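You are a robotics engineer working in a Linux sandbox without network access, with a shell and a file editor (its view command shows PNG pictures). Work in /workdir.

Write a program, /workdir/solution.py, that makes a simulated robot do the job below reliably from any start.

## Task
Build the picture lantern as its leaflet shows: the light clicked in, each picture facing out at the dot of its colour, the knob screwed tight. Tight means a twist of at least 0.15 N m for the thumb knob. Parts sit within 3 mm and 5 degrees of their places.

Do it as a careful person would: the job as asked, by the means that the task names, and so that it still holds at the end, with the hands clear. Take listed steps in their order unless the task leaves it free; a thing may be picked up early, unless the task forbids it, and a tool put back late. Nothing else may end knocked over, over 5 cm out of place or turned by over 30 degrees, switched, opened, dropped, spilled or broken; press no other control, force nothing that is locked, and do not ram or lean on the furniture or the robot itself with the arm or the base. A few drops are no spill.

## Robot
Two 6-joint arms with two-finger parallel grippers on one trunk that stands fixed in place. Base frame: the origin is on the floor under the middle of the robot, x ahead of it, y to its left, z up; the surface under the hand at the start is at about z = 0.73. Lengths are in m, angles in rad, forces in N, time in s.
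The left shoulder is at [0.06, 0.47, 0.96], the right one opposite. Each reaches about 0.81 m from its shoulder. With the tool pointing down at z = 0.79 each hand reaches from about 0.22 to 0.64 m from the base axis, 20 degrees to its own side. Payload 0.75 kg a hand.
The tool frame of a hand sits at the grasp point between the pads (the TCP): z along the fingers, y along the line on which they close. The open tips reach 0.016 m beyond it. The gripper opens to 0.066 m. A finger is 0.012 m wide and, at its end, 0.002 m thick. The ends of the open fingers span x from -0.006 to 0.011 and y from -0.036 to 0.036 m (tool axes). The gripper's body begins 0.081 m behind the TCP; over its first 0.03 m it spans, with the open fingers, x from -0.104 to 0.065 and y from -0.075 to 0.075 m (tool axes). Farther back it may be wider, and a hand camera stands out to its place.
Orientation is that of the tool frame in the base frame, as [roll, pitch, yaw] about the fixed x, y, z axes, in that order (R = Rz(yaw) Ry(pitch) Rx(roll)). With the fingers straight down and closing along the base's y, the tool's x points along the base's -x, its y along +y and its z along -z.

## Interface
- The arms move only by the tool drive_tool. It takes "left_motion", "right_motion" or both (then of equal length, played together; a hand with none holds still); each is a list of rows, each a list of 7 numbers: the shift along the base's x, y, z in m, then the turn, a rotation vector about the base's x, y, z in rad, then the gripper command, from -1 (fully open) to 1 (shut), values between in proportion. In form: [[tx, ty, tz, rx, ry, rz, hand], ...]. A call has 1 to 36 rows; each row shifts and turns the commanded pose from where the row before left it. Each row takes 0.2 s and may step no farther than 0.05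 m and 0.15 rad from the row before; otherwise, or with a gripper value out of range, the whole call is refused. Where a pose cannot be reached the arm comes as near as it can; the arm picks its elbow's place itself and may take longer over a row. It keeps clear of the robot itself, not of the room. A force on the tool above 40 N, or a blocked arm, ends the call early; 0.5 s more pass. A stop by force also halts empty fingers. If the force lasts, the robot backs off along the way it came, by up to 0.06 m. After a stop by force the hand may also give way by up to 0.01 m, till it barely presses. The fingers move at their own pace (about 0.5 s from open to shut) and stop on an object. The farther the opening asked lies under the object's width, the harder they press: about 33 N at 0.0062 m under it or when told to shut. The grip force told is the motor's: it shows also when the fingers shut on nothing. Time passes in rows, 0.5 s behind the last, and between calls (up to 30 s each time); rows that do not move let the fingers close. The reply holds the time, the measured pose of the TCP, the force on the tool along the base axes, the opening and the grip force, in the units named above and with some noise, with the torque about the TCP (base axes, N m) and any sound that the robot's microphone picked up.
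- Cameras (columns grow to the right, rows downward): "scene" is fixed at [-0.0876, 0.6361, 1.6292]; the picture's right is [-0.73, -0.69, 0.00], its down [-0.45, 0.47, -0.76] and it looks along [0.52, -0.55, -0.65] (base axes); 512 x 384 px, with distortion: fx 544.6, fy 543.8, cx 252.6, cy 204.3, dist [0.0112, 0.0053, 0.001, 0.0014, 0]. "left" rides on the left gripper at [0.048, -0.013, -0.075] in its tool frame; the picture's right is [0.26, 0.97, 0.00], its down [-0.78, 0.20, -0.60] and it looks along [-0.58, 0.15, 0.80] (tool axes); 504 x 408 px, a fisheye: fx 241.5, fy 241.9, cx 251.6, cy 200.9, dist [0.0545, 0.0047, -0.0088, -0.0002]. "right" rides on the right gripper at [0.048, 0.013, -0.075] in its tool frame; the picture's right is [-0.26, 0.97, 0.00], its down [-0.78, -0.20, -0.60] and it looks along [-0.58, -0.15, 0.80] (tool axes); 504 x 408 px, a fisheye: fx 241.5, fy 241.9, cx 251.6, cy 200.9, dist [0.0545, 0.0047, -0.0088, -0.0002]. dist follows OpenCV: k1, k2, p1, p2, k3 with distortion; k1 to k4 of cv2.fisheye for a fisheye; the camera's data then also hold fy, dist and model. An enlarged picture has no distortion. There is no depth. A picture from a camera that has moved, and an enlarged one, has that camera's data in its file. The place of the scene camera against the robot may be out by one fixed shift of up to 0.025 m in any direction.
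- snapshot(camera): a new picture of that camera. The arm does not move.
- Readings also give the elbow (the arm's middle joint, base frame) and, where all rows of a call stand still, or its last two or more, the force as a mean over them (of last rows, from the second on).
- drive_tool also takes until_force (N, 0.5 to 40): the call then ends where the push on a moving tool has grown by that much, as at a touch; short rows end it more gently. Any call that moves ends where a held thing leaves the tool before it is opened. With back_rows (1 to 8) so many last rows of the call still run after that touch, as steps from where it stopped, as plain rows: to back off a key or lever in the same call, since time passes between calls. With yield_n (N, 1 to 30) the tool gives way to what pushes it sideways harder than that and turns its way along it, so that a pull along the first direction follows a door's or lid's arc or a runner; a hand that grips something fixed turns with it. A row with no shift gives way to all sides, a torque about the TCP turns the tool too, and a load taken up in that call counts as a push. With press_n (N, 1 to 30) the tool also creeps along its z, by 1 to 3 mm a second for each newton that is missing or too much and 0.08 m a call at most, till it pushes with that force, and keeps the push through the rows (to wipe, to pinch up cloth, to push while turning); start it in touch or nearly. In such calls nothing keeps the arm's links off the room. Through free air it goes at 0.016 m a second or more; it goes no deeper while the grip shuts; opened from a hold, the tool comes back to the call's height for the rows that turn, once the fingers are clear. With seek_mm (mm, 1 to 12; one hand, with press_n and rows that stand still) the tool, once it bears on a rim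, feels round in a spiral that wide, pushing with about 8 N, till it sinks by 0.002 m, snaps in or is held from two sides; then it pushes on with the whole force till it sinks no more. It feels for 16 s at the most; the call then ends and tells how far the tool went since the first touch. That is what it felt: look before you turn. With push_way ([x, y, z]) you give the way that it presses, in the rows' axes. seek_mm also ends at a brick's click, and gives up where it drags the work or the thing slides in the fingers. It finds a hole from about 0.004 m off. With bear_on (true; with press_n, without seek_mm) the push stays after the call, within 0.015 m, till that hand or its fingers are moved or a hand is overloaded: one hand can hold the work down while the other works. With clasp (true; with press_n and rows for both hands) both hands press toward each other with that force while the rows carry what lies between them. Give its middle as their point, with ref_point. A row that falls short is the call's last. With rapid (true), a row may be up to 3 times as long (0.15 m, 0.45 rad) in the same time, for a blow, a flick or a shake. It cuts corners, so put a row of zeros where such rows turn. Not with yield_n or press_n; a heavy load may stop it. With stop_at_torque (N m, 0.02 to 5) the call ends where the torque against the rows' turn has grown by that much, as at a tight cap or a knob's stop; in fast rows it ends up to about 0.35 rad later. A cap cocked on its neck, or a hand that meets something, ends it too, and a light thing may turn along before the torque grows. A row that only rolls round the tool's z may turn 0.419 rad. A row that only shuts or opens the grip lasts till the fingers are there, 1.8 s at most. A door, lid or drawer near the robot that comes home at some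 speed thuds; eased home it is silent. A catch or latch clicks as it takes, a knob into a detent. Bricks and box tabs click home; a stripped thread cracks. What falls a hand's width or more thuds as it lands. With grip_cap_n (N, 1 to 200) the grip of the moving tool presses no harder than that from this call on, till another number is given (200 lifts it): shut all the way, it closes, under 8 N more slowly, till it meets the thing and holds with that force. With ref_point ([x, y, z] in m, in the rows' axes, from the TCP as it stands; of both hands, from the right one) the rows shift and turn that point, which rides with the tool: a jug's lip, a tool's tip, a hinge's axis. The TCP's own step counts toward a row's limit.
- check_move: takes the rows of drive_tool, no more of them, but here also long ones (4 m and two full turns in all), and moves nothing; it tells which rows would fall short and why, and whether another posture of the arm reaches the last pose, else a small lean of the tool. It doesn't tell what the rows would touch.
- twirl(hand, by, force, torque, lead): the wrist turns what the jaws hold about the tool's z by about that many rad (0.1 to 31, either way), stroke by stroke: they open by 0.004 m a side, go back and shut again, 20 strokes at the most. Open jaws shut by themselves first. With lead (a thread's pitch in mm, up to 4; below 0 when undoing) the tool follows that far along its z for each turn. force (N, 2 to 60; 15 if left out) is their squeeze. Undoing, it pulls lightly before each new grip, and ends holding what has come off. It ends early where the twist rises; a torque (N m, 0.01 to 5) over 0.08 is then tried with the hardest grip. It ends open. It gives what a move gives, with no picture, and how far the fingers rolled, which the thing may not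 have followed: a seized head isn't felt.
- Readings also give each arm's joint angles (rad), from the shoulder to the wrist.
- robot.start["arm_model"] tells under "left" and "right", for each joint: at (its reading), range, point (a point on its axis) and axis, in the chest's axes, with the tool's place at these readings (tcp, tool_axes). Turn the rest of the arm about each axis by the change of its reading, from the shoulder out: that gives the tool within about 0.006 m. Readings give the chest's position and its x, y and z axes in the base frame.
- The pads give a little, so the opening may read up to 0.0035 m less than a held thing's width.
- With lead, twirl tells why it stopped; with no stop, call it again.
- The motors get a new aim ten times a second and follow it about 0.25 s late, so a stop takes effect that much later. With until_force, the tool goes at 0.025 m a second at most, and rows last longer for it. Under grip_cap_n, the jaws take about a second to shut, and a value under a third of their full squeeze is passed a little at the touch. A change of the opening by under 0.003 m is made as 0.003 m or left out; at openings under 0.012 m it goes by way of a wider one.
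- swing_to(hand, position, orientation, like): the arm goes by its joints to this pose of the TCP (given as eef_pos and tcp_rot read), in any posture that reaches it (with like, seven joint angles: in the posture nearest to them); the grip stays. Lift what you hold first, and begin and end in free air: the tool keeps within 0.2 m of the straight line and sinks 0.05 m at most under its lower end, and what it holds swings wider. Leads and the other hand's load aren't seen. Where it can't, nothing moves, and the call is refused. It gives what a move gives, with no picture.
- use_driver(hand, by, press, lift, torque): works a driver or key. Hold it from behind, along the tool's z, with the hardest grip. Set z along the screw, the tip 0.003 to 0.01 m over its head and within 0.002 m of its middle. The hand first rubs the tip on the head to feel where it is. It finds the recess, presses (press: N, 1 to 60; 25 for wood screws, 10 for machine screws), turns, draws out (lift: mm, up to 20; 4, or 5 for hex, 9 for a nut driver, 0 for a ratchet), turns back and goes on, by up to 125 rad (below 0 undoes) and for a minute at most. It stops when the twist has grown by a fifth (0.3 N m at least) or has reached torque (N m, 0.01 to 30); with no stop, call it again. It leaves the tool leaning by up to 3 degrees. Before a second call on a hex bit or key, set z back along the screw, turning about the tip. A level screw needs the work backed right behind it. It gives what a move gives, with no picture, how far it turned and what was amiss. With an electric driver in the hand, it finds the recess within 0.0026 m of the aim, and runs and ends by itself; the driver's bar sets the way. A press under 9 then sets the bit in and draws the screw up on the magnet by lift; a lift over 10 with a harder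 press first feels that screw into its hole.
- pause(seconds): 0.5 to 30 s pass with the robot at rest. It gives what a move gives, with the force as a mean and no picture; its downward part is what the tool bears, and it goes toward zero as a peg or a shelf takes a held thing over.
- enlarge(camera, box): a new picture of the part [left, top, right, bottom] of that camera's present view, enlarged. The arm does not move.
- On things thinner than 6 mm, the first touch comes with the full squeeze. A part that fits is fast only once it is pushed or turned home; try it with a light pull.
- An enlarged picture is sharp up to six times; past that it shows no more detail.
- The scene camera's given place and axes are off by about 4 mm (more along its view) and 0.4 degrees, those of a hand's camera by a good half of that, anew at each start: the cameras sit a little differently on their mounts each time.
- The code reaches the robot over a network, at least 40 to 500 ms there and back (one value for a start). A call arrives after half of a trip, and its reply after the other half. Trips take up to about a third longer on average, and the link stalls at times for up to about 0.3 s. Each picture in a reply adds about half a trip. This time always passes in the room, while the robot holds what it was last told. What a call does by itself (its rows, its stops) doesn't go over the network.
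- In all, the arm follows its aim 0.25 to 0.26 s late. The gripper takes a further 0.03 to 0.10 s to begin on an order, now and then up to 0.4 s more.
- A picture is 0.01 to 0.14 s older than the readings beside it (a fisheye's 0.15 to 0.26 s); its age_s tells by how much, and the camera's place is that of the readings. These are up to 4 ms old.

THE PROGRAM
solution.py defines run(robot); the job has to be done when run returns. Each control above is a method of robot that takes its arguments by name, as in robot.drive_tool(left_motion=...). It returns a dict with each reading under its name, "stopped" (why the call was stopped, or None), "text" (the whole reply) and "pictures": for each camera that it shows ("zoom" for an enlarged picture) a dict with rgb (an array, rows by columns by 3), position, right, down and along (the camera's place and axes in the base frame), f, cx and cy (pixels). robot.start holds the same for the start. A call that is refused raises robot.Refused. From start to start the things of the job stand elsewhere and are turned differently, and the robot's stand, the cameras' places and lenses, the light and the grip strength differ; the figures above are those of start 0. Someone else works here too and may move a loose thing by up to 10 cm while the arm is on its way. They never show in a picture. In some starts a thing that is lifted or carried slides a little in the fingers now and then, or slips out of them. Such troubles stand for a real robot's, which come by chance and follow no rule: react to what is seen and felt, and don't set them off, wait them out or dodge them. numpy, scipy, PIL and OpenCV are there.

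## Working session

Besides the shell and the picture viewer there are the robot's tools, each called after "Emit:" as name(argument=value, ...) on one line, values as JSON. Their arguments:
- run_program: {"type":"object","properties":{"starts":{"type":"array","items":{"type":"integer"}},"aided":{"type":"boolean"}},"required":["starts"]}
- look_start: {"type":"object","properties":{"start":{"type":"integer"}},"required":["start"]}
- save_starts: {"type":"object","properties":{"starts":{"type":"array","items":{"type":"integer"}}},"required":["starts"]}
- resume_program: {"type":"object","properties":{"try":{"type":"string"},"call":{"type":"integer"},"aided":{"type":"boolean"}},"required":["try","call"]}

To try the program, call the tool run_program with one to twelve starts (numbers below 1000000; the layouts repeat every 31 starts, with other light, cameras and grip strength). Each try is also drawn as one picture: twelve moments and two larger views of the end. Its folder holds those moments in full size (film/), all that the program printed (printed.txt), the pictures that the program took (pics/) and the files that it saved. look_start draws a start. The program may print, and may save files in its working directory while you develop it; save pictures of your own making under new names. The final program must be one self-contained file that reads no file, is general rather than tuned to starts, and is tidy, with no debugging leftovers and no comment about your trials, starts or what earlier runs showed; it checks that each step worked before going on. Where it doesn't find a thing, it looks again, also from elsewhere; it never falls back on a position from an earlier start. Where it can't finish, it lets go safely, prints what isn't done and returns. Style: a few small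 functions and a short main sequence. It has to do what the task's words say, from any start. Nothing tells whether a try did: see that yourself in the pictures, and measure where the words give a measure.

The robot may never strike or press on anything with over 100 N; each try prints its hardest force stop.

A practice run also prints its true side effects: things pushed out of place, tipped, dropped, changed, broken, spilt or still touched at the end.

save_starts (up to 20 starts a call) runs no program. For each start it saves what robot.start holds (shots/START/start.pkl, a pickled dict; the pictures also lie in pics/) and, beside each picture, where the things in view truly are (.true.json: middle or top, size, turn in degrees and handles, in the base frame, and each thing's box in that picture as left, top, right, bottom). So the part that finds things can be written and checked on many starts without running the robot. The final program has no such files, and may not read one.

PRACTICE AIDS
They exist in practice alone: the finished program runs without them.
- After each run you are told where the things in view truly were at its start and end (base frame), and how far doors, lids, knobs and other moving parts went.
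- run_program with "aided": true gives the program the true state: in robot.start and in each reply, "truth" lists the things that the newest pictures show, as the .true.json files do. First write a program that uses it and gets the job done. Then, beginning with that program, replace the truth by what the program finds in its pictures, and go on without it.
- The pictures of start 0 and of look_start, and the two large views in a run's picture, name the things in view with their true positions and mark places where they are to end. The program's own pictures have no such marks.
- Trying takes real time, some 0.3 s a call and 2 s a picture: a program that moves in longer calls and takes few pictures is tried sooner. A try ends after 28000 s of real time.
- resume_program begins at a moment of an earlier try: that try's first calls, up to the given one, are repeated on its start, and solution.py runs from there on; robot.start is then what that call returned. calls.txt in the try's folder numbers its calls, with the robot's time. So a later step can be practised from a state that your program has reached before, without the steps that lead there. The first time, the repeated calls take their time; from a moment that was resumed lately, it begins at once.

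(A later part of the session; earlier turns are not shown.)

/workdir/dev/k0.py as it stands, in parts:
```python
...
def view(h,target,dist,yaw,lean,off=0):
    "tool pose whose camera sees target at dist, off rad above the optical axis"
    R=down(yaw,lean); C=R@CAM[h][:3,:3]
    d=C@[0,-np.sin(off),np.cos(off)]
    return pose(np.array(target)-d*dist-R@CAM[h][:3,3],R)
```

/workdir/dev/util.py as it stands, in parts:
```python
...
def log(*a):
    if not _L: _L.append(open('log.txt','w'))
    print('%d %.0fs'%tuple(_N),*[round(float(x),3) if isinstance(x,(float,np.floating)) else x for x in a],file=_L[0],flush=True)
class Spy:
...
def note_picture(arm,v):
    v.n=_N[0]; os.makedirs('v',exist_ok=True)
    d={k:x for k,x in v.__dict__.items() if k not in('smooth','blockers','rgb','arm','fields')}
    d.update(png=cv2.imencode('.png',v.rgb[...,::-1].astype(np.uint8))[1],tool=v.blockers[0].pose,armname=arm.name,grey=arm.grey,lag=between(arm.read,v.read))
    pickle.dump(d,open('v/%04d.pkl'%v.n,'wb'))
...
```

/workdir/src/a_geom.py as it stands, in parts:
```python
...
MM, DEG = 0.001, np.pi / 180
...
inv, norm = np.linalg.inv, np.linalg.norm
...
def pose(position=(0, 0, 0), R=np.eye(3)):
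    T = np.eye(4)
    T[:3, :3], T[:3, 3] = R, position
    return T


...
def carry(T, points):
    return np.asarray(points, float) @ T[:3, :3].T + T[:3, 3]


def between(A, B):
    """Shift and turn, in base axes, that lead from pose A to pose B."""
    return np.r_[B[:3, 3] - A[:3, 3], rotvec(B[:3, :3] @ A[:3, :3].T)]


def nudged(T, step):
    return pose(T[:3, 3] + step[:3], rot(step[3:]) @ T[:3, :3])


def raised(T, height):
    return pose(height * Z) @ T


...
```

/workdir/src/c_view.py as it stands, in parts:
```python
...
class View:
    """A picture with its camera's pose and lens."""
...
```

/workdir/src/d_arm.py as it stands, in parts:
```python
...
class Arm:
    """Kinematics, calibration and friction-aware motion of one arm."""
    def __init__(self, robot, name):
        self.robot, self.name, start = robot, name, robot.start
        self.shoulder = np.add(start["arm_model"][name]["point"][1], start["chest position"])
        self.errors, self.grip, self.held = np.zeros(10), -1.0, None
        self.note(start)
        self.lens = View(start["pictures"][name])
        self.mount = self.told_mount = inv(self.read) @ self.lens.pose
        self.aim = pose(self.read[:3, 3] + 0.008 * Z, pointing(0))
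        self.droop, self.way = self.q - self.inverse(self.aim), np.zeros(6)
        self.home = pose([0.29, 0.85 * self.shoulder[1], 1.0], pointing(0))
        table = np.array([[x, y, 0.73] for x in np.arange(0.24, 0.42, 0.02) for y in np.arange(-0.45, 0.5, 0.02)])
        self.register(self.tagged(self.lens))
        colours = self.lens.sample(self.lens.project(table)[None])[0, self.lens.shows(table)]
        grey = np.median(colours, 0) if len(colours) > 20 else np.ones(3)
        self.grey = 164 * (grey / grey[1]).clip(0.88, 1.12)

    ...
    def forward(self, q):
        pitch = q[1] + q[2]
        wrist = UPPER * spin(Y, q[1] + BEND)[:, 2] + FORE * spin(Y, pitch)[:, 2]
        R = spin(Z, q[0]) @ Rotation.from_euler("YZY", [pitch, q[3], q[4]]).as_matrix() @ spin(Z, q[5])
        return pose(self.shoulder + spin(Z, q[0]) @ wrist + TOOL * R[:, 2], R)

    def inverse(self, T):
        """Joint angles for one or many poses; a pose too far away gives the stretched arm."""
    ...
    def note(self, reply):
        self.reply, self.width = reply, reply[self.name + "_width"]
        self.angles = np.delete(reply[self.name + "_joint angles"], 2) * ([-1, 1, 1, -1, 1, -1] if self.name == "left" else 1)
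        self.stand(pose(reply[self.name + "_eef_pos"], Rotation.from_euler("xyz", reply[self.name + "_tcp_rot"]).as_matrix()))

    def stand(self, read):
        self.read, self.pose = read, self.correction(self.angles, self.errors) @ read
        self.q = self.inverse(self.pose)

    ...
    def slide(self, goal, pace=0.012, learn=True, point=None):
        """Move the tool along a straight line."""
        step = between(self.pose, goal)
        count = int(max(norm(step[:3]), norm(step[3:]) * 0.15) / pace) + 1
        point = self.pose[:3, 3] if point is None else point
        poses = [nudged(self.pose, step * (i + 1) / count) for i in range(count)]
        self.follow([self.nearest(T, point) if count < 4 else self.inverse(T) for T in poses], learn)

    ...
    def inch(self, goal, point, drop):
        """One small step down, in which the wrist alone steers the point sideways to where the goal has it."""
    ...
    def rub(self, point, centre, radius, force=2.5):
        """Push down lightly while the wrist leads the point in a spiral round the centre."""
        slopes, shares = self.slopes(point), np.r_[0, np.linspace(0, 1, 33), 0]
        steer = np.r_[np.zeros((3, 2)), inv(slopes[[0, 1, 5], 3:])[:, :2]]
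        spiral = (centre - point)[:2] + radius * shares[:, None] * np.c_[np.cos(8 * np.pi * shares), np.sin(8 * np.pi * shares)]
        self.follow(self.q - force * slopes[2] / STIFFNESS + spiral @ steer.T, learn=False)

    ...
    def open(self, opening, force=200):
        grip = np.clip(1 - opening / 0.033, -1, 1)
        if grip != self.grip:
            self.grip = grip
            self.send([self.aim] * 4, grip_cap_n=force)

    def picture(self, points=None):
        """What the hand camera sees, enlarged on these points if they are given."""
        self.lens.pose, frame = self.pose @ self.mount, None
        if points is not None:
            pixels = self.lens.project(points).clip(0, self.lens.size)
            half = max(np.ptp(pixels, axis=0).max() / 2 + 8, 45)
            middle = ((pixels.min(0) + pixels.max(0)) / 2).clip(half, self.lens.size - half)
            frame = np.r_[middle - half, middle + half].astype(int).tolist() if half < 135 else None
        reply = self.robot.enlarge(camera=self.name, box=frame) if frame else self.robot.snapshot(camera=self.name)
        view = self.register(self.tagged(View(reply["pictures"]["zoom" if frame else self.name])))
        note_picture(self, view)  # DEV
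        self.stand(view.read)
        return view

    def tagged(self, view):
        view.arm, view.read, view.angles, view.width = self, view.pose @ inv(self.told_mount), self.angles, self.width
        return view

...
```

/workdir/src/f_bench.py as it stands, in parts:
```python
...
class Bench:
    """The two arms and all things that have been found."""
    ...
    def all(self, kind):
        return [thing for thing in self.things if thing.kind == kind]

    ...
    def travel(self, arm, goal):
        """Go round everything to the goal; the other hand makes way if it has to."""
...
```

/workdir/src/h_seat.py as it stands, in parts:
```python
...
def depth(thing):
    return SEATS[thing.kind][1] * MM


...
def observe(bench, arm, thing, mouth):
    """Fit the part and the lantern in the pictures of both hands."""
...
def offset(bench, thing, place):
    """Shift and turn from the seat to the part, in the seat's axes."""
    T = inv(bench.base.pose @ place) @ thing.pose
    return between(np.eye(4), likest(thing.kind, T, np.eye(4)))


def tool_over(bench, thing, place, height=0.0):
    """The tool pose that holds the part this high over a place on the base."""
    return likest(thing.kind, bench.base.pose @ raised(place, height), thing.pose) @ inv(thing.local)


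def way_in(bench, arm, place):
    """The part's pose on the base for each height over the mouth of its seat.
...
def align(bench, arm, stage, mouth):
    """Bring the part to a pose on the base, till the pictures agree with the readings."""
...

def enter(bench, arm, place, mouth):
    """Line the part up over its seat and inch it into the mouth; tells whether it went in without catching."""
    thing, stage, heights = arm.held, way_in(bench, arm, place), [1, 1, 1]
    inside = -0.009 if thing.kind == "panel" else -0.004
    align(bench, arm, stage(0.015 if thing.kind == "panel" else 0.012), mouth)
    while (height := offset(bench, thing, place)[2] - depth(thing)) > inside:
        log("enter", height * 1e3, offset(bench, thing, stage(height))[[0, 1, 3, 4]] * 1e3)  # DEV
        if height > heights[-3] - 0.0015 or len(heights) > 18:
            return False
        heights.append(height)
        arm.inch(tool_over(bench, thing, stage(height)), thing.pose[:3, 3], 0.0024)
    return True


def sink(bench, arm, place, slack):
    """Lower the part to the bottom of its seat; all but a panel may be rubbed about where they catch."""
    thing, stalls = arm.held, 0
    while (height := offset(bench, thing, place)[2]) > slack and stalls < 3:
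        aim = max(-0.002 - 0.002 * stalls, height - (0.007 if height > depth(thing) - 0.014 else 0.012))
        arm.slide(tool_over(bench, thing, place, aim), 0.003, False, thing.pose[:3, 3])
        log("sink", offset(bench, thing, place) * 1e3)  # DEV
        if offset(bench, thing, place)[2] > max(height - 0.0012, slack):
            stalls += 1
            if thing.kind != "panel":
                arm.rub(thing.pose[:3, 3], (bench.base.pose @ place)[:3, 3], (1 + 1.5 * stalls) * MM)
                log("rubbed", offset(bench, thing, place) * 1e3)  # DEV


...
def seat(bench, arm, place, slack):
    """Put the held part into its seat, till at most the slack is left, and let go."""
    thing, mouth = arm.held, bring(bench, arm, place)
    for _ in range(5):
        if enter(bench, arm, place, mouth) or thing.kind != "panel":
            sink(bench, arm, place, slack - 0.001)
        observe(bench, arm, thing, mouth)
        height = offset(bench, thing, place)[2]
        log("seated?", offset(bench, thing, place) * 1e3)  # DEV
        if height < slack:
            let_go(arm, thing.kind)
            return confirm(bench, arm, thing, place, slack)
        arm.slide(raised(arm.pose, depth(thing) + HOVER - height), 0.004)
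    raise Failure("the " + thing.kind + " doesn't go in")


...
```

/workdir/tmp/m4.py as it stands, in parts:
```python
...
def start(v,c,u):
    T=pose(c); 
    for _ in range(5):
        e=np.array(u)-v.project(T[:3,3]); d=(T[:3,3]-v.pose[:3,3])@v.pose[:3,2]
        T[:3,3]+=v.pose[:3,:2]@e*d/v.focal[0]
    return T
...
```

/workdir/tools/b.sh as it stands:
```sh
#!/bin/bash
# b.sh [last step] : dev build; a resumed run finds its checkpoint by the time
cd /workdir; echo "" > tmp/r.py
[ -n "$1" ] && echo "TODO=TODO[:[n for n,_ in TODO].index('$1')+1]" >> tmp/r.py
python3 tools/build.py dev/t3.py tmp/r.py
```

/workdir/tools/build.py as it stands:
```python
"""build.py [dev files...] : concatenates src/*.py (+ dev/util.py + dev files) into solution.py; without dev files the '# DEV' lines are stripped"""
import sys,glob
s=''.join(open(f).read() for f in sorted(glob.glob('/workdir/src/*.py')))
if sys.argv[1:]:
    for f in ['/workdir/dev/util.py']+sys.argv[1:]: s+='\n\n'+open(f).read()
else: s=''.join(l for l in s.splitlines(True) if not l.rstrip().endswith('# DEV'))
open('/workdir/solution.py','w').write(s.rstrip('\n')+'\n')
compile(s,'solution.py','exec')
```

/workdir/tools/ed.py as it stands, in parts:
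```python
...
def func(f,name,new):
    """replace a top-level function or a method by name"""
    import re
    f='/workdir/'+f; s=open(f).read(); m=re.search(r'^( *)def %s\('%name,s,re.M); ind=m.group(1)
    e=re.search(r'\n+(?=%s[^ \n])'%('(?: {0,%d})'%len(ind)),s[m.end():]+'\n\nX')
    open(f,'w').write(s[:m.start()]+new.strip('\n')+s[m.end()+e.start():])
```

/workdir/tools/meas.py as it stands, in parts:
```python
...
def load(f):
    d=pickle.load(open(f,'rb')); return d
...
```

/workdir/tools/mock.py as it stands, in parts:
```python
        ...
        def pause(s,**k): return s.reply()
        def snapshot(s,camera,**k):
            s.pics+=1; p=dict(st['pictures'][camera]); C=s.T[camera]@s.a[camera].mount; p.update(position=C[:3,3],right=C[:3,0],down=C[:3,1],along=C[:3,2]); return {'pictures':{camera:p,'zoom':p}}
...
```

```bash
cd /workdir && cat > tmp/lag2.py <<'E'
exec(open('/workdir/tools/meas.py').read())
np.set_printoptions(precision=1,suppress=True,linewidth=200)
class R: start=load('/workdir/shots/8/start.pkl')
a=Arm(R,'left'); last=None
for f in sorted(glob.glob('/workdir/runs/035_start8/v/*.pkl')):
    d=load(f)
    if d['armname']!='left' or not(d['n']%9==0 or d['n'] in(529,532)): continue
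    F=a.forward(d['angles']); E=nudged(d['read'],-d['lag'])
    print(d['n'],d['angles'].round(2)[:3],'view-FK',between(F,d['read'])*1e3,'eef-FK',between(F,E)*1e3,'dq',(a.inverse(d['read'])-a.inverse(E))*1e3)
E
python3 tmp/lag2.py | cut -c1-190
```

```text
18 [-0.3  0.   2.4] view-FK [-0.4 -2.1  1.7 -4.8 -2.5 -1.6] eef-FK [-0.8 -0.2  0.4 -0.3 -0.8 -2.1] dq [-4.7 -0.3 -2.5 -7.2 -0.7  0.9]
27 [-0.7  0.4  1.6] view-FK [-0.1 -0.   0.  -1.1 -0.5  1.2] eef-FK [-1.1  0.  -0.4 -0.   0.9  0. ] dq [ 1.1  1.1 -2.6  0.2 -0.2 -0.2]
99 [-0.4  0.2  1.7] view-FK [-0.6  0.6 -0.5 -0.4  1.1  2.3] eef-FK [-0.9  0.3 -0.6  0.2  1.5  1.3] dq [ 1.1  0.2 -0.6 -0.4 -0.2  0.2]
108 [-0.8  0.7  0.8] view-FK [ 0.   0.5  1.  -0.9 -1.8  1.8] eef-FK [-0.1  0.5  0.9 -0.9 -1.7  1.7] dq [ 0.1  0.3 -0.9  0.   0.4  0.2]
189 [-0.4  0.1  2.2] view-FK [-0.3 -1.6  0.5 -3.5  0.9  1.1] eef-FK [-1.2 -0.1 -0.2 -1.8  2.7  0.1] dq [-2.9  1.3 -4.  -2.2 -1.8 -2. ]
315 [-1.1  0.4  1.7] view-FK [-0.2  0.5  0.   0.2 -1.3  0.9] eef-FK [-0.6  0.3  0.2  0.9 -1.1  1.3] dq [ 1.   0.1  0.4  0.  -1.2  1.3]
351 [-1.2  0.6  1.4] view-FK [ 0.4 -1.7  0.7 -4.7 -2.6 -1.3] eef-FK [ 0.4 -1.8  0.7 -4.9 -2.8 -1.3] dq [ 0.1 -0.2  0.4 -0.1 -0.1  0.1]
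360 [-1.2  0.6  1.3] view-FK [ 0.6 -1.9 -0.1 -4.  -2.2  0.5] eef-FK [-0.8 -0.1 -0.   0.1 -0.7  1.7] dq [ 1.3  4.4 -8.1 -0.  -0.7  2.6]
396 [-1.2  0.7  1.4] view-FK [ 0.8 -2.1  0.9 -6.2 -3.3 -0.8] eef-FK [-0.3 -0.2  0.8 -2.7 -1.1 -0.6] dq [ 0.2  3.9 -8.   0.9 -0.1 -0.1]
414 [-0.2  0.3  1.9] view-FK [-0.1  0.1  0.2 -0.4 -2.1  0.1] eef-FK [-0.1 -0.6  0.5 -1.2 -1.8  0.8] dq [ 1.3  0.3  0.8  1.  -1.2  1.5]
423 [-1.1  0.9  0.9] view-FK [-0.2 -0.  -0.2 -1.3 -0.8  0.1] eef-FK [-0.6 -0.2  0.2 -0.5  0.5  0.4] dq [ 0.4 -0.7  2.5  0.8 -3.   0.5]
477 [-0.9  0.7  1.4] view-FK [-0.1  0.2 -0.3  0.4 -1.3  0.7] eef-FK [-0.5  0.2 -0.2  0.8 -0.8  1.2] dq [ 0.6  0.4 -0.5  0.2 -0.5  1. ]
504 [-0.4  0.9  0.9] view-FK [ 0.6 -1.3  0.4 -3.  -2.2  0.8] eef-FK [-0.3  0.2  0.1 -0.3 -0.7  2. ] dq [-1.2  4.2 -9.  -2.   2.5  0.5]
529 [-1.1  0.4  1.5] view-FK [ 0.8 -1.9  0.9 -4.8 -3.   1.2] eef-FK [-0.2 -0.   0.5 -1.6 -0.6  1.9] dq [-0.2  4.  -7.5  0.7 -0.4  0.4]
532 [-1.1  0.4  1.5] view-FK [ 1.1 -2.2  1.2 -5.8 -3.9  0.5] eef-FK [-0.2  0.   0.9 -2.9 -2.   0.3] dq [  0.1   5.8 -10.4   0.4   1.1  -0.2]
540 [-1.1  0.4  1.5] view-FK [ 0.6 -1.5  0.2 -3.1 -1.7  1.8] eef-FK [-0.3  0.3  0.   0.  -0.1  2.4] dq [ 0.1  4.1 -6.8 -0.1 -0.8  0.8]
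666 [-1.  -0.1  2. ] view-FK [-1.2  1.  -0.4  0.8  1.1  1.2] eef-FK [-0.6  0.5 -0.3  1.4  0.5 -0.8] dq [-0.7 -1.7  2.  -0.8  0.9 -2.3]
675 [-0.8  0.2  1.8] view-FK [ 0.7 -1.5  0.7 -5.2 -2.8  1.5] eef-FK [-0.2  0.2  0.7 -2.2  0.5  1.9] dq [-1.4  3.2 -4.1  0.1 -3.7 -0.1]
684 [-1.4  0.1  1.8] view-FK [ 0.4  0.4  0.8 -1.6 -1.6  2.3] eef-FK [-0.2  0.3  0.4 -1.1  0.1  1.8] dq [ 0.9 -0.6 -0.   1.7 -0.1 -0.1]
```

```bash
cd /workdir && cat > dev/t6.py <<'E'
def run(robot):
    robot=Spy(robot); b=Bench(robot); a=b.left; f=lambda T:(a.inverse(T)*1e3)[:5].round(0)
    b.travel(a,a.forward(np.array([-1.1,0.36,1.52,-0.08,1.21,0.79])))
    for d in ((0,0,-.02),(-.003,.003,0),(0,0,0.02),(0.01,-0.02,0)):
        a.slide(nudged(a.pose,np.r_[d,0,0,0])); R=a.read; q=f(R); L=[]
        for k in range(2):
            r=robot.snapshot(camera='left'); L+=['pic',f(a.tagged(View(r['pictures']['left'])).read)-q]
            a.note(robot.pause(seconds=0.5)); L+=['eef',f(a.read)-q]
        print(*L)
    print(list(r))
E
python3 tools/build.py dev/t6.py
```

```text
(no output)
```

Emit:
run_program(starts=[8])

```text
start 8: the program ran to its end; ended at 26 s after 24 calls; force stops 0; side effects: none; picture: runs/036_start8/film.png
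truly, at the start (base frame, m): lantern base middle [0.534, 0.051, 0.743], turned -19.0 degrees; corner post middle [0.49, 0.375, 0.79], turned -90.0 degrees; corner post middle [0.49, 0.315, 0.79], turned -90.0 degrees; corner post middle [0.49, 0.255, 0.79], turned -90.0 degrees; corner post middle [0.49, 0.195, 0.79], turned -90.0 degrees; blue picture panel middle [0.633, 0.345, 0.779], turned -90.0 degrees; orange picture panel middle [0.56, 0.345, 0.779], turned -90.0 degrees; green picture panel middle [0.56, 0.225, 0.779], turned -90.0 degrees; purple picture panel middle [0.633, 0.225, 0.779], turned -90.0 degrees; light globe middle [0.415, -0.083, 0.751], turned 59.0 degrees; ceiling plate middle [0.561, -0.196, 0.772], turned 87.0 degrees; lantern roof middle [0.662, -0.401, 0.762], turned -30.0 degrees; light module middle [0.49, -0.335, 0.752], turned 180.0 degrees; thumb knob middle [0.434, -0.174, 0.746], turned 79.0 degrees; lantern wall board middle [0.56, 0.285, 0.738], turned -90.0 degrees; lantern roof board middle [0.56, -0.245, 0.738], turned -90.0 degrees
truly, at the end (base frame, m): lantern base middle [0.534, 0.051, 0.743], turned -19.0 degrees; corner post middle [0.49, 0.315, 0.79], turned -90.0 degrees; corner post middle [0.49, 0.255, 0.79], turned -90.0 degrees; corner post middle [0.49, 0.195, 0.79], turned -90.0 degrees; blue picture panel middle [0.633, 0.345, 0.779], turned -90.0 degrees; orange picture panel middle [0.56, 0.345, 0.779], turned -90.0 degrees; green picture panel middle [0.56, 0.225, 0.779], turned -90.0 degrees; purple picture panel middle [0.633, 0.225, 0.779], turned -90.0 degrees; light globe middle [0.415, -0.083, 0.751], turned 59.0 degrees; ceiling plate middle [0.561, -0.196, 0.772], turned 87.0 degrees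; lantern roof middle [0.662, -0.401, 0.762], turned -30.0 degrees; light module middle [0.49, -0.335, 0.752], turned 180.0 degrees; thumb knob middle [0.434, -0.174, 0.746], turned 79.0 degrees; lantern roof board middle [0.56, -0.245, 0.738], turned -90.0 degrees; yellow t-shirt middle [0.434, -0.728, 0.768], its own corners (two of the hem, then the upper outer ends) [[0.418, -0.748, 0.735], [0.427, -0.697, 0.736], [0.398, -0.644, 0.735], [0.485, -0.774, 0.735]], the middle of its top edge [0.43, -0.702, 0.804], 18% lying open; press basket middle [0.43, -0.72, 0.757], turned -90.0 degrees
pic [ 0.  4. -6.  1. -1.] eef [ 1.  1.  1. -2.  0.] pic [ 0.  5. -5.  1. -2.] eef [0. 2. 1. 0. 1.]
pic [ 0.  5. -8.  1. -1.] eef [ 0. -1.  0.  0.  0.] pic [ 0.  4. -7.  1. -1.] eef [ 0. -1.  1.  0.  0.]
pic [ 0.  3. -5.  0. -3.] eef [ 0. -1.  0.  0. -1.] pic [ 0.  2. -6.  0. -3.] eef [ 0. -1. -1.  0.  0.]
pic [-1.  5. -7.  2.  0.] eef [0. 1. 0. 0. 0.] pic [-1.  6. -8.  2. -1.] eef [ 0.  1. -1.  0.  1.]
['stopped', 'text', 'taken', 'pictures']
```

```bash
cd /workdir && awk '$1+0>=404 && $1+0<=704' runs/035_start0/log.txt | grep "enter\|sink\|seated\|released\|CHECK\|RETRY\|plan" | python3 -c "
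import sys,re
o=''
for l in sys.stdin:
    w=l.split(); k=w[2]; v=[float(x) for x in re.findall(r'-?\d+\.\d*',l.split(k,1)[1])]
    if k=='enter': o+=' %.0f(%.0f,%.0f)'%tuple(v[:3])
    elif k=='sink': o+=' S%.0f(%.0f,%.0f)'%(v[2],v[0],v[1])
    elif k in('seated?','released'): o+=' %s%s\n'%(k,[round(x) for x in v])
    else: o+=' '.join(w[2:5])+'\n'
print(o)"
```

```text
 released[0, 0, 0, 0, 1, -9]
CHECKPOINT post3 404
plan panel left
 15(0,1) 15(-1,1) 14(0,0) 12(0,-0) 10(-1,0) 9(-1,1) 7(0,0) 6(1,-0) 6(1,1) 5(-1,1) 4(-1,1) 2(-0,1) -1(-0,3) -4(-0,2) -5(0,0) -9(-0,-3) S73(2,5) S64(1,4) S56(1,5) S48(2,4) S40(1,4) S31(0,4) S23(1,3) S14(-0,3) S5(-0,2) S1(-0,2) seated?[0, 1, 0, 3, 2, -2]
 released[0, 0, 0, -1, -7, 8]
CHECKPOINT panel0 469
plan panel left
 13(-1,2) 11(1,2) 8(1,-1) 7(-0,-1) 4(0,0) 1(-0,-4) -1(1,-2) -3(0,-0) -6(0,-0) -8(-1,1) S71(-0,-2) S59(0,-2) S46(1,-2) S34(1,-2) S20(1,-2) S7(-0,-1) S-0(-0,-1) seated?[0, -1, 0, -2, -1, 2]
 released[-1, 0, 0, 5, 1, 2]
CHECKPOINT panel1 525
plan panel left
 13(-1,1) 11(-1,1) 8(0,1) 5(-0,1) 3(-1,1) 3(-0,1) 2(0,2) -1(0,2) -3(0,1) -7(-1,-2) -9(1,-1) S71(0,3) S55(-3,3) S39(-2,2) S25(-2,2) S12(-1,2) S7(1,2) S1(1,1) seated?[0, 1, 0, 2, 10, -9]
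 released[0, 0, 0, 0, 2, -4]
CHECKPOINT panel2 583
plan panel left
CHECKPOINT back 604
plan panel left
 15(0,1) 15(1,1) 14(1,0) 13(1,-1) 11(-0,-0) 11(0,-1) 8(-0,0) 7(-1,-0) 5(-1,-0) 4(-1,-1) 3(0,0) 2(1,-2) 0(1,-3) -1(1,-2) -5(0,0) -7(0,1) S60(-2,3) S36(-1,3) S12(-2,3) S4(-1,-0) S4(-1,-0) S3(-0,-0) S3(-0,-0) seated?[-1, 4, 5, 74, 1, -9]
 15(0,-1) 15(1,-1) 14(-0,1) 14(0,-1) seated?[0, -3, 104, -99, -2, -3]
 13(1,1) 13(1,1) 12(2,-0) 10(-2,-0) 9(-0,-0) 7(0,0) 7(0,-1) 5(0,-1) 2(0,-1) 1(0,-3) 0(0,-1) -2(0,-1) -4(0,-0) -7(-1,1) S73(-0,-1) S61(-0,0) S48(-0,-1) S36(-0,-0) S25(0,0) S13(0,-1) S1(0,0) seated?[0, 0, 0, 3, -1, -6]
 released[0, 0, 0, -2, -1, -3]
CHECKPOINT panel3 704
```

```bash
cd /workdir && python3 - <<'E'
import sys; sys.path.insert(0,'tools'); from ed import *
f='src/d_arm.py'
sub(f,"self.mount = self.told_mount = inv","self.mount = inv")
sub(f,"self, view.pose @ inv(self.told_mount), self.angles","self, self.read, self.angles")
sub(f,"        self.stand(view.read)\n","")
f='src/h_seat.py'
func(f,'enter','''
def descend(bench, arm, place, stage, floor, drop):
    """Inch the part down, through its poses for each height over the mouth; tells whether it got to the floor."""
    thing, heights = arm.held, [1] * 10
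    while (height := offset(bench, thing, place)[2] - depth(thing)) > floor:
        log("enter", height * 1e3, offset(bench, thing, stage(height))[[0, 1, 3, 4]] * 1e3)  # DEV
        if height > heights[-10 if height > 0.005 else -4] - 0.0015 or len(heights) > 40:
            return False
        heights.append(height)
        arm.inch(tool_over(bench, thing, stage(height)), thing.pose[:3, 3], drop)
    return True


def enter(bench, arm, place, mouth):
    """Line the part up over its seat and inch it into the mouth."""
    stage, panel = way_in(bench, arm, place), arm.held.kind == "panel"
    align(bench, arm, stage(0.015 if panel else 0.012), mouth)
    descend(bench, arm, place, stage, -0.009 if panel else -0.004, 0.0024)


def in_grooves(bench, panel, place):
    """Whether both lower corners of the panel are in the grooves of the posts."""
    corners = np.outer((1, -1), 0.0405 * Y)
    misses = carry(nudged(np.eye(4), offset(bench, panel, place)), corners) - corners
    log("grooves", misses.ravel() * 1e3)  # DEV
    return (np.abs(misses) < [0.003, 0.0045, depth(panel) - 0.0015]).all()


def glide(bench, arm, place, mouth):
    """Set the panel upright and let it down the grooves, making sure on the way that it runs in both."""
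    panel = arm.held
    for floor in (-0.035, 0.0015 - depth(panel)):
        observe(bench, arm, panel, mouth)
        if not in_grooves(bench, panel, place):
            return
        arm.slide(tool_over(bench, panel, place, offset(bench, panel, place)[2] - 0.004), 0.003, point=panel.pose[:3, 3])
        descend(bench, arm, place, lambda height: raised(place, depth(panel) + height), floor, 0.005)
''')
func(f,'sink','''
def sink(bench, arm, place, slack):
    """Lower the part to the bottom of its seat, rubbing it about where it catches."""
    thing, stalls = arm.held, 0
    while (height := offset(bench, thing, place)[2]) > slack and stalls < 3:
        aim = max(-0.002 - 0.002 * stalls, height - (0.007 if height > depth(thing) - 0.014 else 0.012))
        arm.slide(tool_over(bench, thing, place, aim), 0.003, False, thing.pose[:3, 3])
        log("sink", offset(bench, thing, place) * 1e3)  # DEV
        if offset(bench, thing, place)[2] > max(height - 0.0012, slack):
            stalls += 1
            arm.rub(thing.pose[:3, 3], (bench.base.pose @ place)[:3, 3], (1 + 1.5 * stalls) * MM)
            log("rubbed", offset(bench, thing, place) * 1e3)  # DEV
''')
sub(f,'''        if enter(bench, arm, place, mouth) or thing.kind != "panel":
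            sink(bench, arm, place, slack - 0.001)
''','''        enter(bench, arm, place, mouth)
        if thing.kind == "panel":
            glide(bench, arm, place, mouth)
        else:
            sink(bench, arm, place, slack - 0.001)
''')
sub(f,"        if height < slack:\n","        if height < slack or thing.kind == \"panel\" and height < 0.008 and in_grooves(bench, thing, place):\n")
E
sed -i "s/,lag=between(arm.read,v.read))/)/" dev/util.py; bash tools/b.sh; python3 tools/mock.py 15 2>&1 | tail -4; grep -n "def seat(" -A20 src/h_seat.py
```

```text
start 15: done
   calls 602 pics 222 t 1098 cpu 10
172:def seat(bench, arm, place, slack):
173-    """Put the held part into its seat, till at most the slack is left, and let go."""
174-    thing, mouth = arm.held, bring(bench, arm, place)
175-    for _ in range(5):
176-        enter(bench, arm, place, mouth)
177-        if thing.kind == "panel":
178-            glide(bench, arm, place, mouth)
179-        else:
180-            sink(bench, arm, place, slack - 0.001)
181-        observe(bench, arm, thing, mouth)
182-        height = offset(bench, thing, place)[2]
183-        log("seated?", offset(bench, thing, place) * 1e3)  # DEV
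184-        if height < slack or thing.kind == "panel" and height < 0.008 and in_grooves(bench, thing, place):
185-            let_go(arm, thing.kind)
186-            return confirm(bench, arm, thing, place, slack)
187-        arm.slide(raised(arm.pose, depth(thing) + HOVER - height), 0.004)
188-    raise Failure("the " + thing.kind + " doesn't go in")
189-
190-
191-def confirm(bench, arm, thing, place, slack):
192-    """Check that a part sits in its seat, and count it to the lantern from then on."""
```

```bash
cd /workdir && ls && wc -l src/*.py && ls runs | tail -8
```

```text
dev
pics
runs
shots
solution.py
src
start0
tmp
tools
   73 src/a_geom.py
   83 src/b_shape.py
  110 src/b_shape2.py
  179 src/c_view.py
  234 src/d_arm.py
  107 src/e_kinds.py
  193 src/f_bench.py
  159 src/g_skills.py
  233 src/h_seat.py
  116 src/h_zknob.py
  138 src/i_steps.py
   69 src/j_main.py
 1694 total
030_start15
031_start15
032_start15
033_start15
034_start15
035_start0
035_start8
036_start8
```

```bash
cd /workdir && cat src/j_main.py src/i_steps.py
```

```text
# ---------------------------------------------------------------- the job

def lift_hands(bench):
    """Lift both hands clear, and forget a part that has left the fingers."""
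    for arm in bench.arms:
        with contextlib.suppress(Failure):
            if arm.held and not holds(arm, arm.held.kind):
                arm.held.attach(None)
                arm.held = None
            if not arm.held:
                arm.open(min(arm.width + 0.012, 0.066))
            arm.slide(raised(arm.pose, np.clip(0.97 - arm.pose[2, 3], 0, 0.12)), learn=False)


def insist(bench, step):
    """Do a step; after a mishap, clear up, look at the rack again and try anew. Tells whether it worked."""
    for attempt in range(5):
        try:
            if attempt and bench.panels and not any(arm.held for arm in bench.arms) and any(part.carrier is bench.rack for part in bench.things):
                survey_rack(bench)
            step(bench)
            return True
        except Exception as trouble:
            print("trouble:", trouble)
            log("RETRY", repr(trouble), "" if isinstance(trouble, Failure) else __import__("traceback").format_exc())  # DEV
            lift_hands(bench)
    return False


def withdraw(bench):
    """Lay down whatever is still held, and take both hands away."""
    for arm in bench.arms:
        with contextlib.suppress(Failure):
            if thing := arm.held:
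                spot = free_spots(bench, thing)[0]
                put(bench, arm, nudged(thing.pose, np.r_[(spot - thing.middle)[:2], TABLE - thing.corners[:, 2].min(), 0, 0, 0]))
            arm.open(0.066)
            bench.travel(arm, arm.home)


STEPS = [
    ("finding the base", survey_base),
    ("finding the parts", survey_parts),
    ("base", fetch_base),
    ("light", fit_light),
    ("globe", functools.partial(fit_part, kind="globe", most_lean=30)),
    ("drawing the rack near", pull_rack),
    *[(f"post {side + 1}", functools.partial(fit_part, kind="post", side=side)) for side in range(4)],
    *[(f"panel {number}", functools.partial(fit_panel, colours=("purple", "green"))) for number in (1, 2)],
    ("panel 3", functools.partial(fit_panel, colours=("orange", "blue"))),
    ("putting the rack back", return_rack),
    ("panel 4", functools.partial(fit_panel, colours=("orange", "blue"))),
    ("ceiling plate", functools.partial(fit_part, kind="plate")),
    ("roof", functools.partial(fit_part, kind="roof")),
    ("knob", fit_knob),
]


def run(robot):
    bench, undone = Bench(robot), []
    for index, (name, step) in enumerate(STEPS):
        if not insist(bench, step):
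            undone += [name] if step is return_rack else [later for later, _ in STEPS[index:]]
            if step is not return_rack:
                break
    withdraw(bench)
    print("not done: " + ", ".join(undone) if undone else "the lantern is built")


# ---------------------------------------------------------------- the steps of the job

RACK_NEAR = np.array([0.51, 0.34])


def survey_base(bench):
    """Find the rack and the base, and calibrate both arms."""
    bench.things = []
    for arm in bench.arms:
        bench.travel(arm, pose([0.34, 0.5 * arm.shoulder[1], 0.95], pointing(0, -0.1)))
        fit_mount(arm)
    bench.rack, bench.base = bench.find(["kit", "base"])
    if not calibrate(bench, bench.base):
        raise Failure("the views of the base don't agree")


def survey_parts(bench):
    """Find all other parts, and tell the panels apart by their colours."""
    rack = bench.rack
    bench.things = [bench.base, rack] + [Thing(kind, T, rack) for kind, T in IN_RACK]
    rack.kind, rack.shape = "rack", SHAPES["rack"]
    views, panels = survey_rack(bench), bench.all("panel")
    face = np.array(list(itertools.product([2], range(-32, 33, 4), range(16, 82, 4)))) * MM
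    bench.panels = dict(zip(colour_names([shade(views, carry(panel.pose, face), bench.things) for panel in panels]), panels))
    bench.find(["roof", "plate", "light", "globe", "knob", "tray"], [(0.57, -0.33, 0.75), (0.38, -0.14, 0.75)])
    bench.rack_home = rack.pose


def survey_rack(bench):
    """Find the rack's pose anew, and what still stands in it. Returns the pictures."""
    rack = bench.rack
    parts = [thing for thing in bench.things if thing.carrier is rack]
    kit = Thing("kit", rack.pose, shape=functools.reduce(lambda shape, part: shape.add(part.shape, part.local), parts, Shape().add(rack.shape)))
    things, bench.things = bench.things, [thing for thing in bench.things if thing not in (rack, *parts)] + [kit]
    try:
        views = bench.inspect(kit)
    finally:
        rack.pose, bench.things = kit.pose, things
    log("rack parts", [round(quality(views, part, things), 2) for part in parts])  # DEV
    for part in parts:
        if quality(views, part, things) < 0.25:
            part.attach(None)
    return views


def fetch_base(bench):
    """Slide the base to where both arms reach it from above, clearing the way first."""
    base = bench.base
    start = base.pose[:3, 3]
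    corner, end = np.array([min(start[0], 0.38), *start[1:]]), np.array([*WORKPLACE[:2], start[2]])
    bench.reserved = np.r_[np.linspace(start, corner, 4), [end]]
    for thing in [thing for thing in bench.things if thing.kind in ("globe", "knob", "light")]:
        distances = norm((thing.middle - bench.reserved)[:, :2], axis=1)
        if distances.min() < 0.14 or distances[-1] < 0.17:
            bench.inspect(thing)
            set_aside(bench, thing)
    haul(bench, base, base, [pose(point, base.pose[:3, :3]) for point in bench.reserved[1:]])
    bench.reserved = [WORKPLACE]
    bench.inspect(base)


def fit_light(bench):
    """Seat the light and press on it, harder and harder, till it clicks in."""
    light, = bench.all("light")
    arm, place = fetch(bench, light, seat_pose("light"), 30)
    seat(bench, arm, place, 0.009)
    top = carry(light.pose, 0.033 * Z)
    poke(bench, arm, top)
    with contextlib.suppress(Failure):
        for force in range(4, 30, 3):
            arm.press(top, force)
            log("press", force, (carry(arm.pose, [0.002, 0, 0.016]) - top) * 1e3, clicked(arm))  # DEV
            if clicked(arm):
                break
    slack = 0.005 if clicked(arm) else 0.002
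    arm.slide(raised(arm.pose, 0.04), learn=False)
    arm.open(0.066)
    confirm(bench, arm, light, place, slack)


def clicked(arm):
    return "snap" in arm.reply["text"] or "click" in arm.reply["text"]


def fit_part(bench, kind, side=0, most_lean=180):
    """Seat the next part of this kind; one that has left the rack comes first."""
    part = min((part for part in bench.all(kind) if part.carrier is not bench.base), key=lambda part: part.carrier is bench.rack)
    seat(bench, *fetch(bench, part, seat_pose(kind, side), most_lean), 0.0025)


def pull_rack(bench):
    """Slide the rack, by a post, to where the far panels can be gripped from above."""
    rack = bench.rack
    if norm(rack.pose[:2, 3] - RACK_NEAR) > 0.02:
        haul(bench, rack, [post for post in bench.all("post") if post.carrier is rack][-2], [pose([*RACK_NEAR, rack.pose[2, 3]], rack.pose[:3, :3])])
        survey_rack(bench)


def return_rack(bench):
    """Slide the rack back, by the last panel."""
    rack = bench.rack
    goal = nudged(bench.rack_home, np.r_[0.02 * unit(rack.middle - bench.rack_home[:3, 3]) * [1, 1, 0], 0, 0, 0])
    for last in [thing for thing in bench.things if thing.carrier is rack][:1]:
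        haul(bench, rack, last, [pose([*goal[:2, 3], rack.pose[2, 3]], rack.pose[:3, :3])])
        survey_rack(bench)
    if norm((rack.pose - bench.rack_home)[:2, 3]) > 0.04:
        raise Failure("the rack isn't back in its place")


def fit_panel(bench, colours):
    """Slide in the farthest of these panels that is left, its picture facing the dot of its colour."""
    colour = max((colour for colour in colours if bench.panels[colour].carrier is not bench.base),
                 key=lambda colour: (bench.panels[colour].carrier is not bench.rack, bench.panels[colour].middle[0]))
    panel = bench.panels[colour]
    if not any(arm.held for arm in bench.arms):
        views = bench.inspect(bench.base)
        dots = [carry(bench.base.pose @ turned(side * np.pi / 2 * Z), circle(4, 26, (63, 0)) * MM) for side in range(4)]
        bench.dots = colour_names([shade(views, dot, bench.things) for dot in dots])
        log("dots", bench.dots, [shade(views, dot, bench.things) for dot in dots])  # DEV
    arm, place = fetch(bench, panel, seat_pose("panel", bench.dots.index(colour)), 40)
    seat(bench, arm, place, 0.0025)


def fit_knob(bench):
    """Set the knob on the stud and screw it tight."""
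    (knob,), (roof,) = bench.all("knob"), bench.all("roof")
    if knob.carrier is not roof:
        start_knob(bench, knob, roof)
    arm, grip = bench.worker, knob_grip(bench.worker, knob)
    post_watcher(bench, bench.partner(arm), knob.middle, alike("knob", grip, 12))
    bench.travel(arm, raised(grip, 0.04))
    bench.mismatch = np.eye(4)
    observe(bench, arm, roof, knob.middle)
    if not any(stroke(bench, knob, roof) < 0.0018 and tighten(bench, knob, roof) for _ in range(12)):
        raise Failure("the knob doesn't get tight")
    straighten(bench, knob, roof)
```

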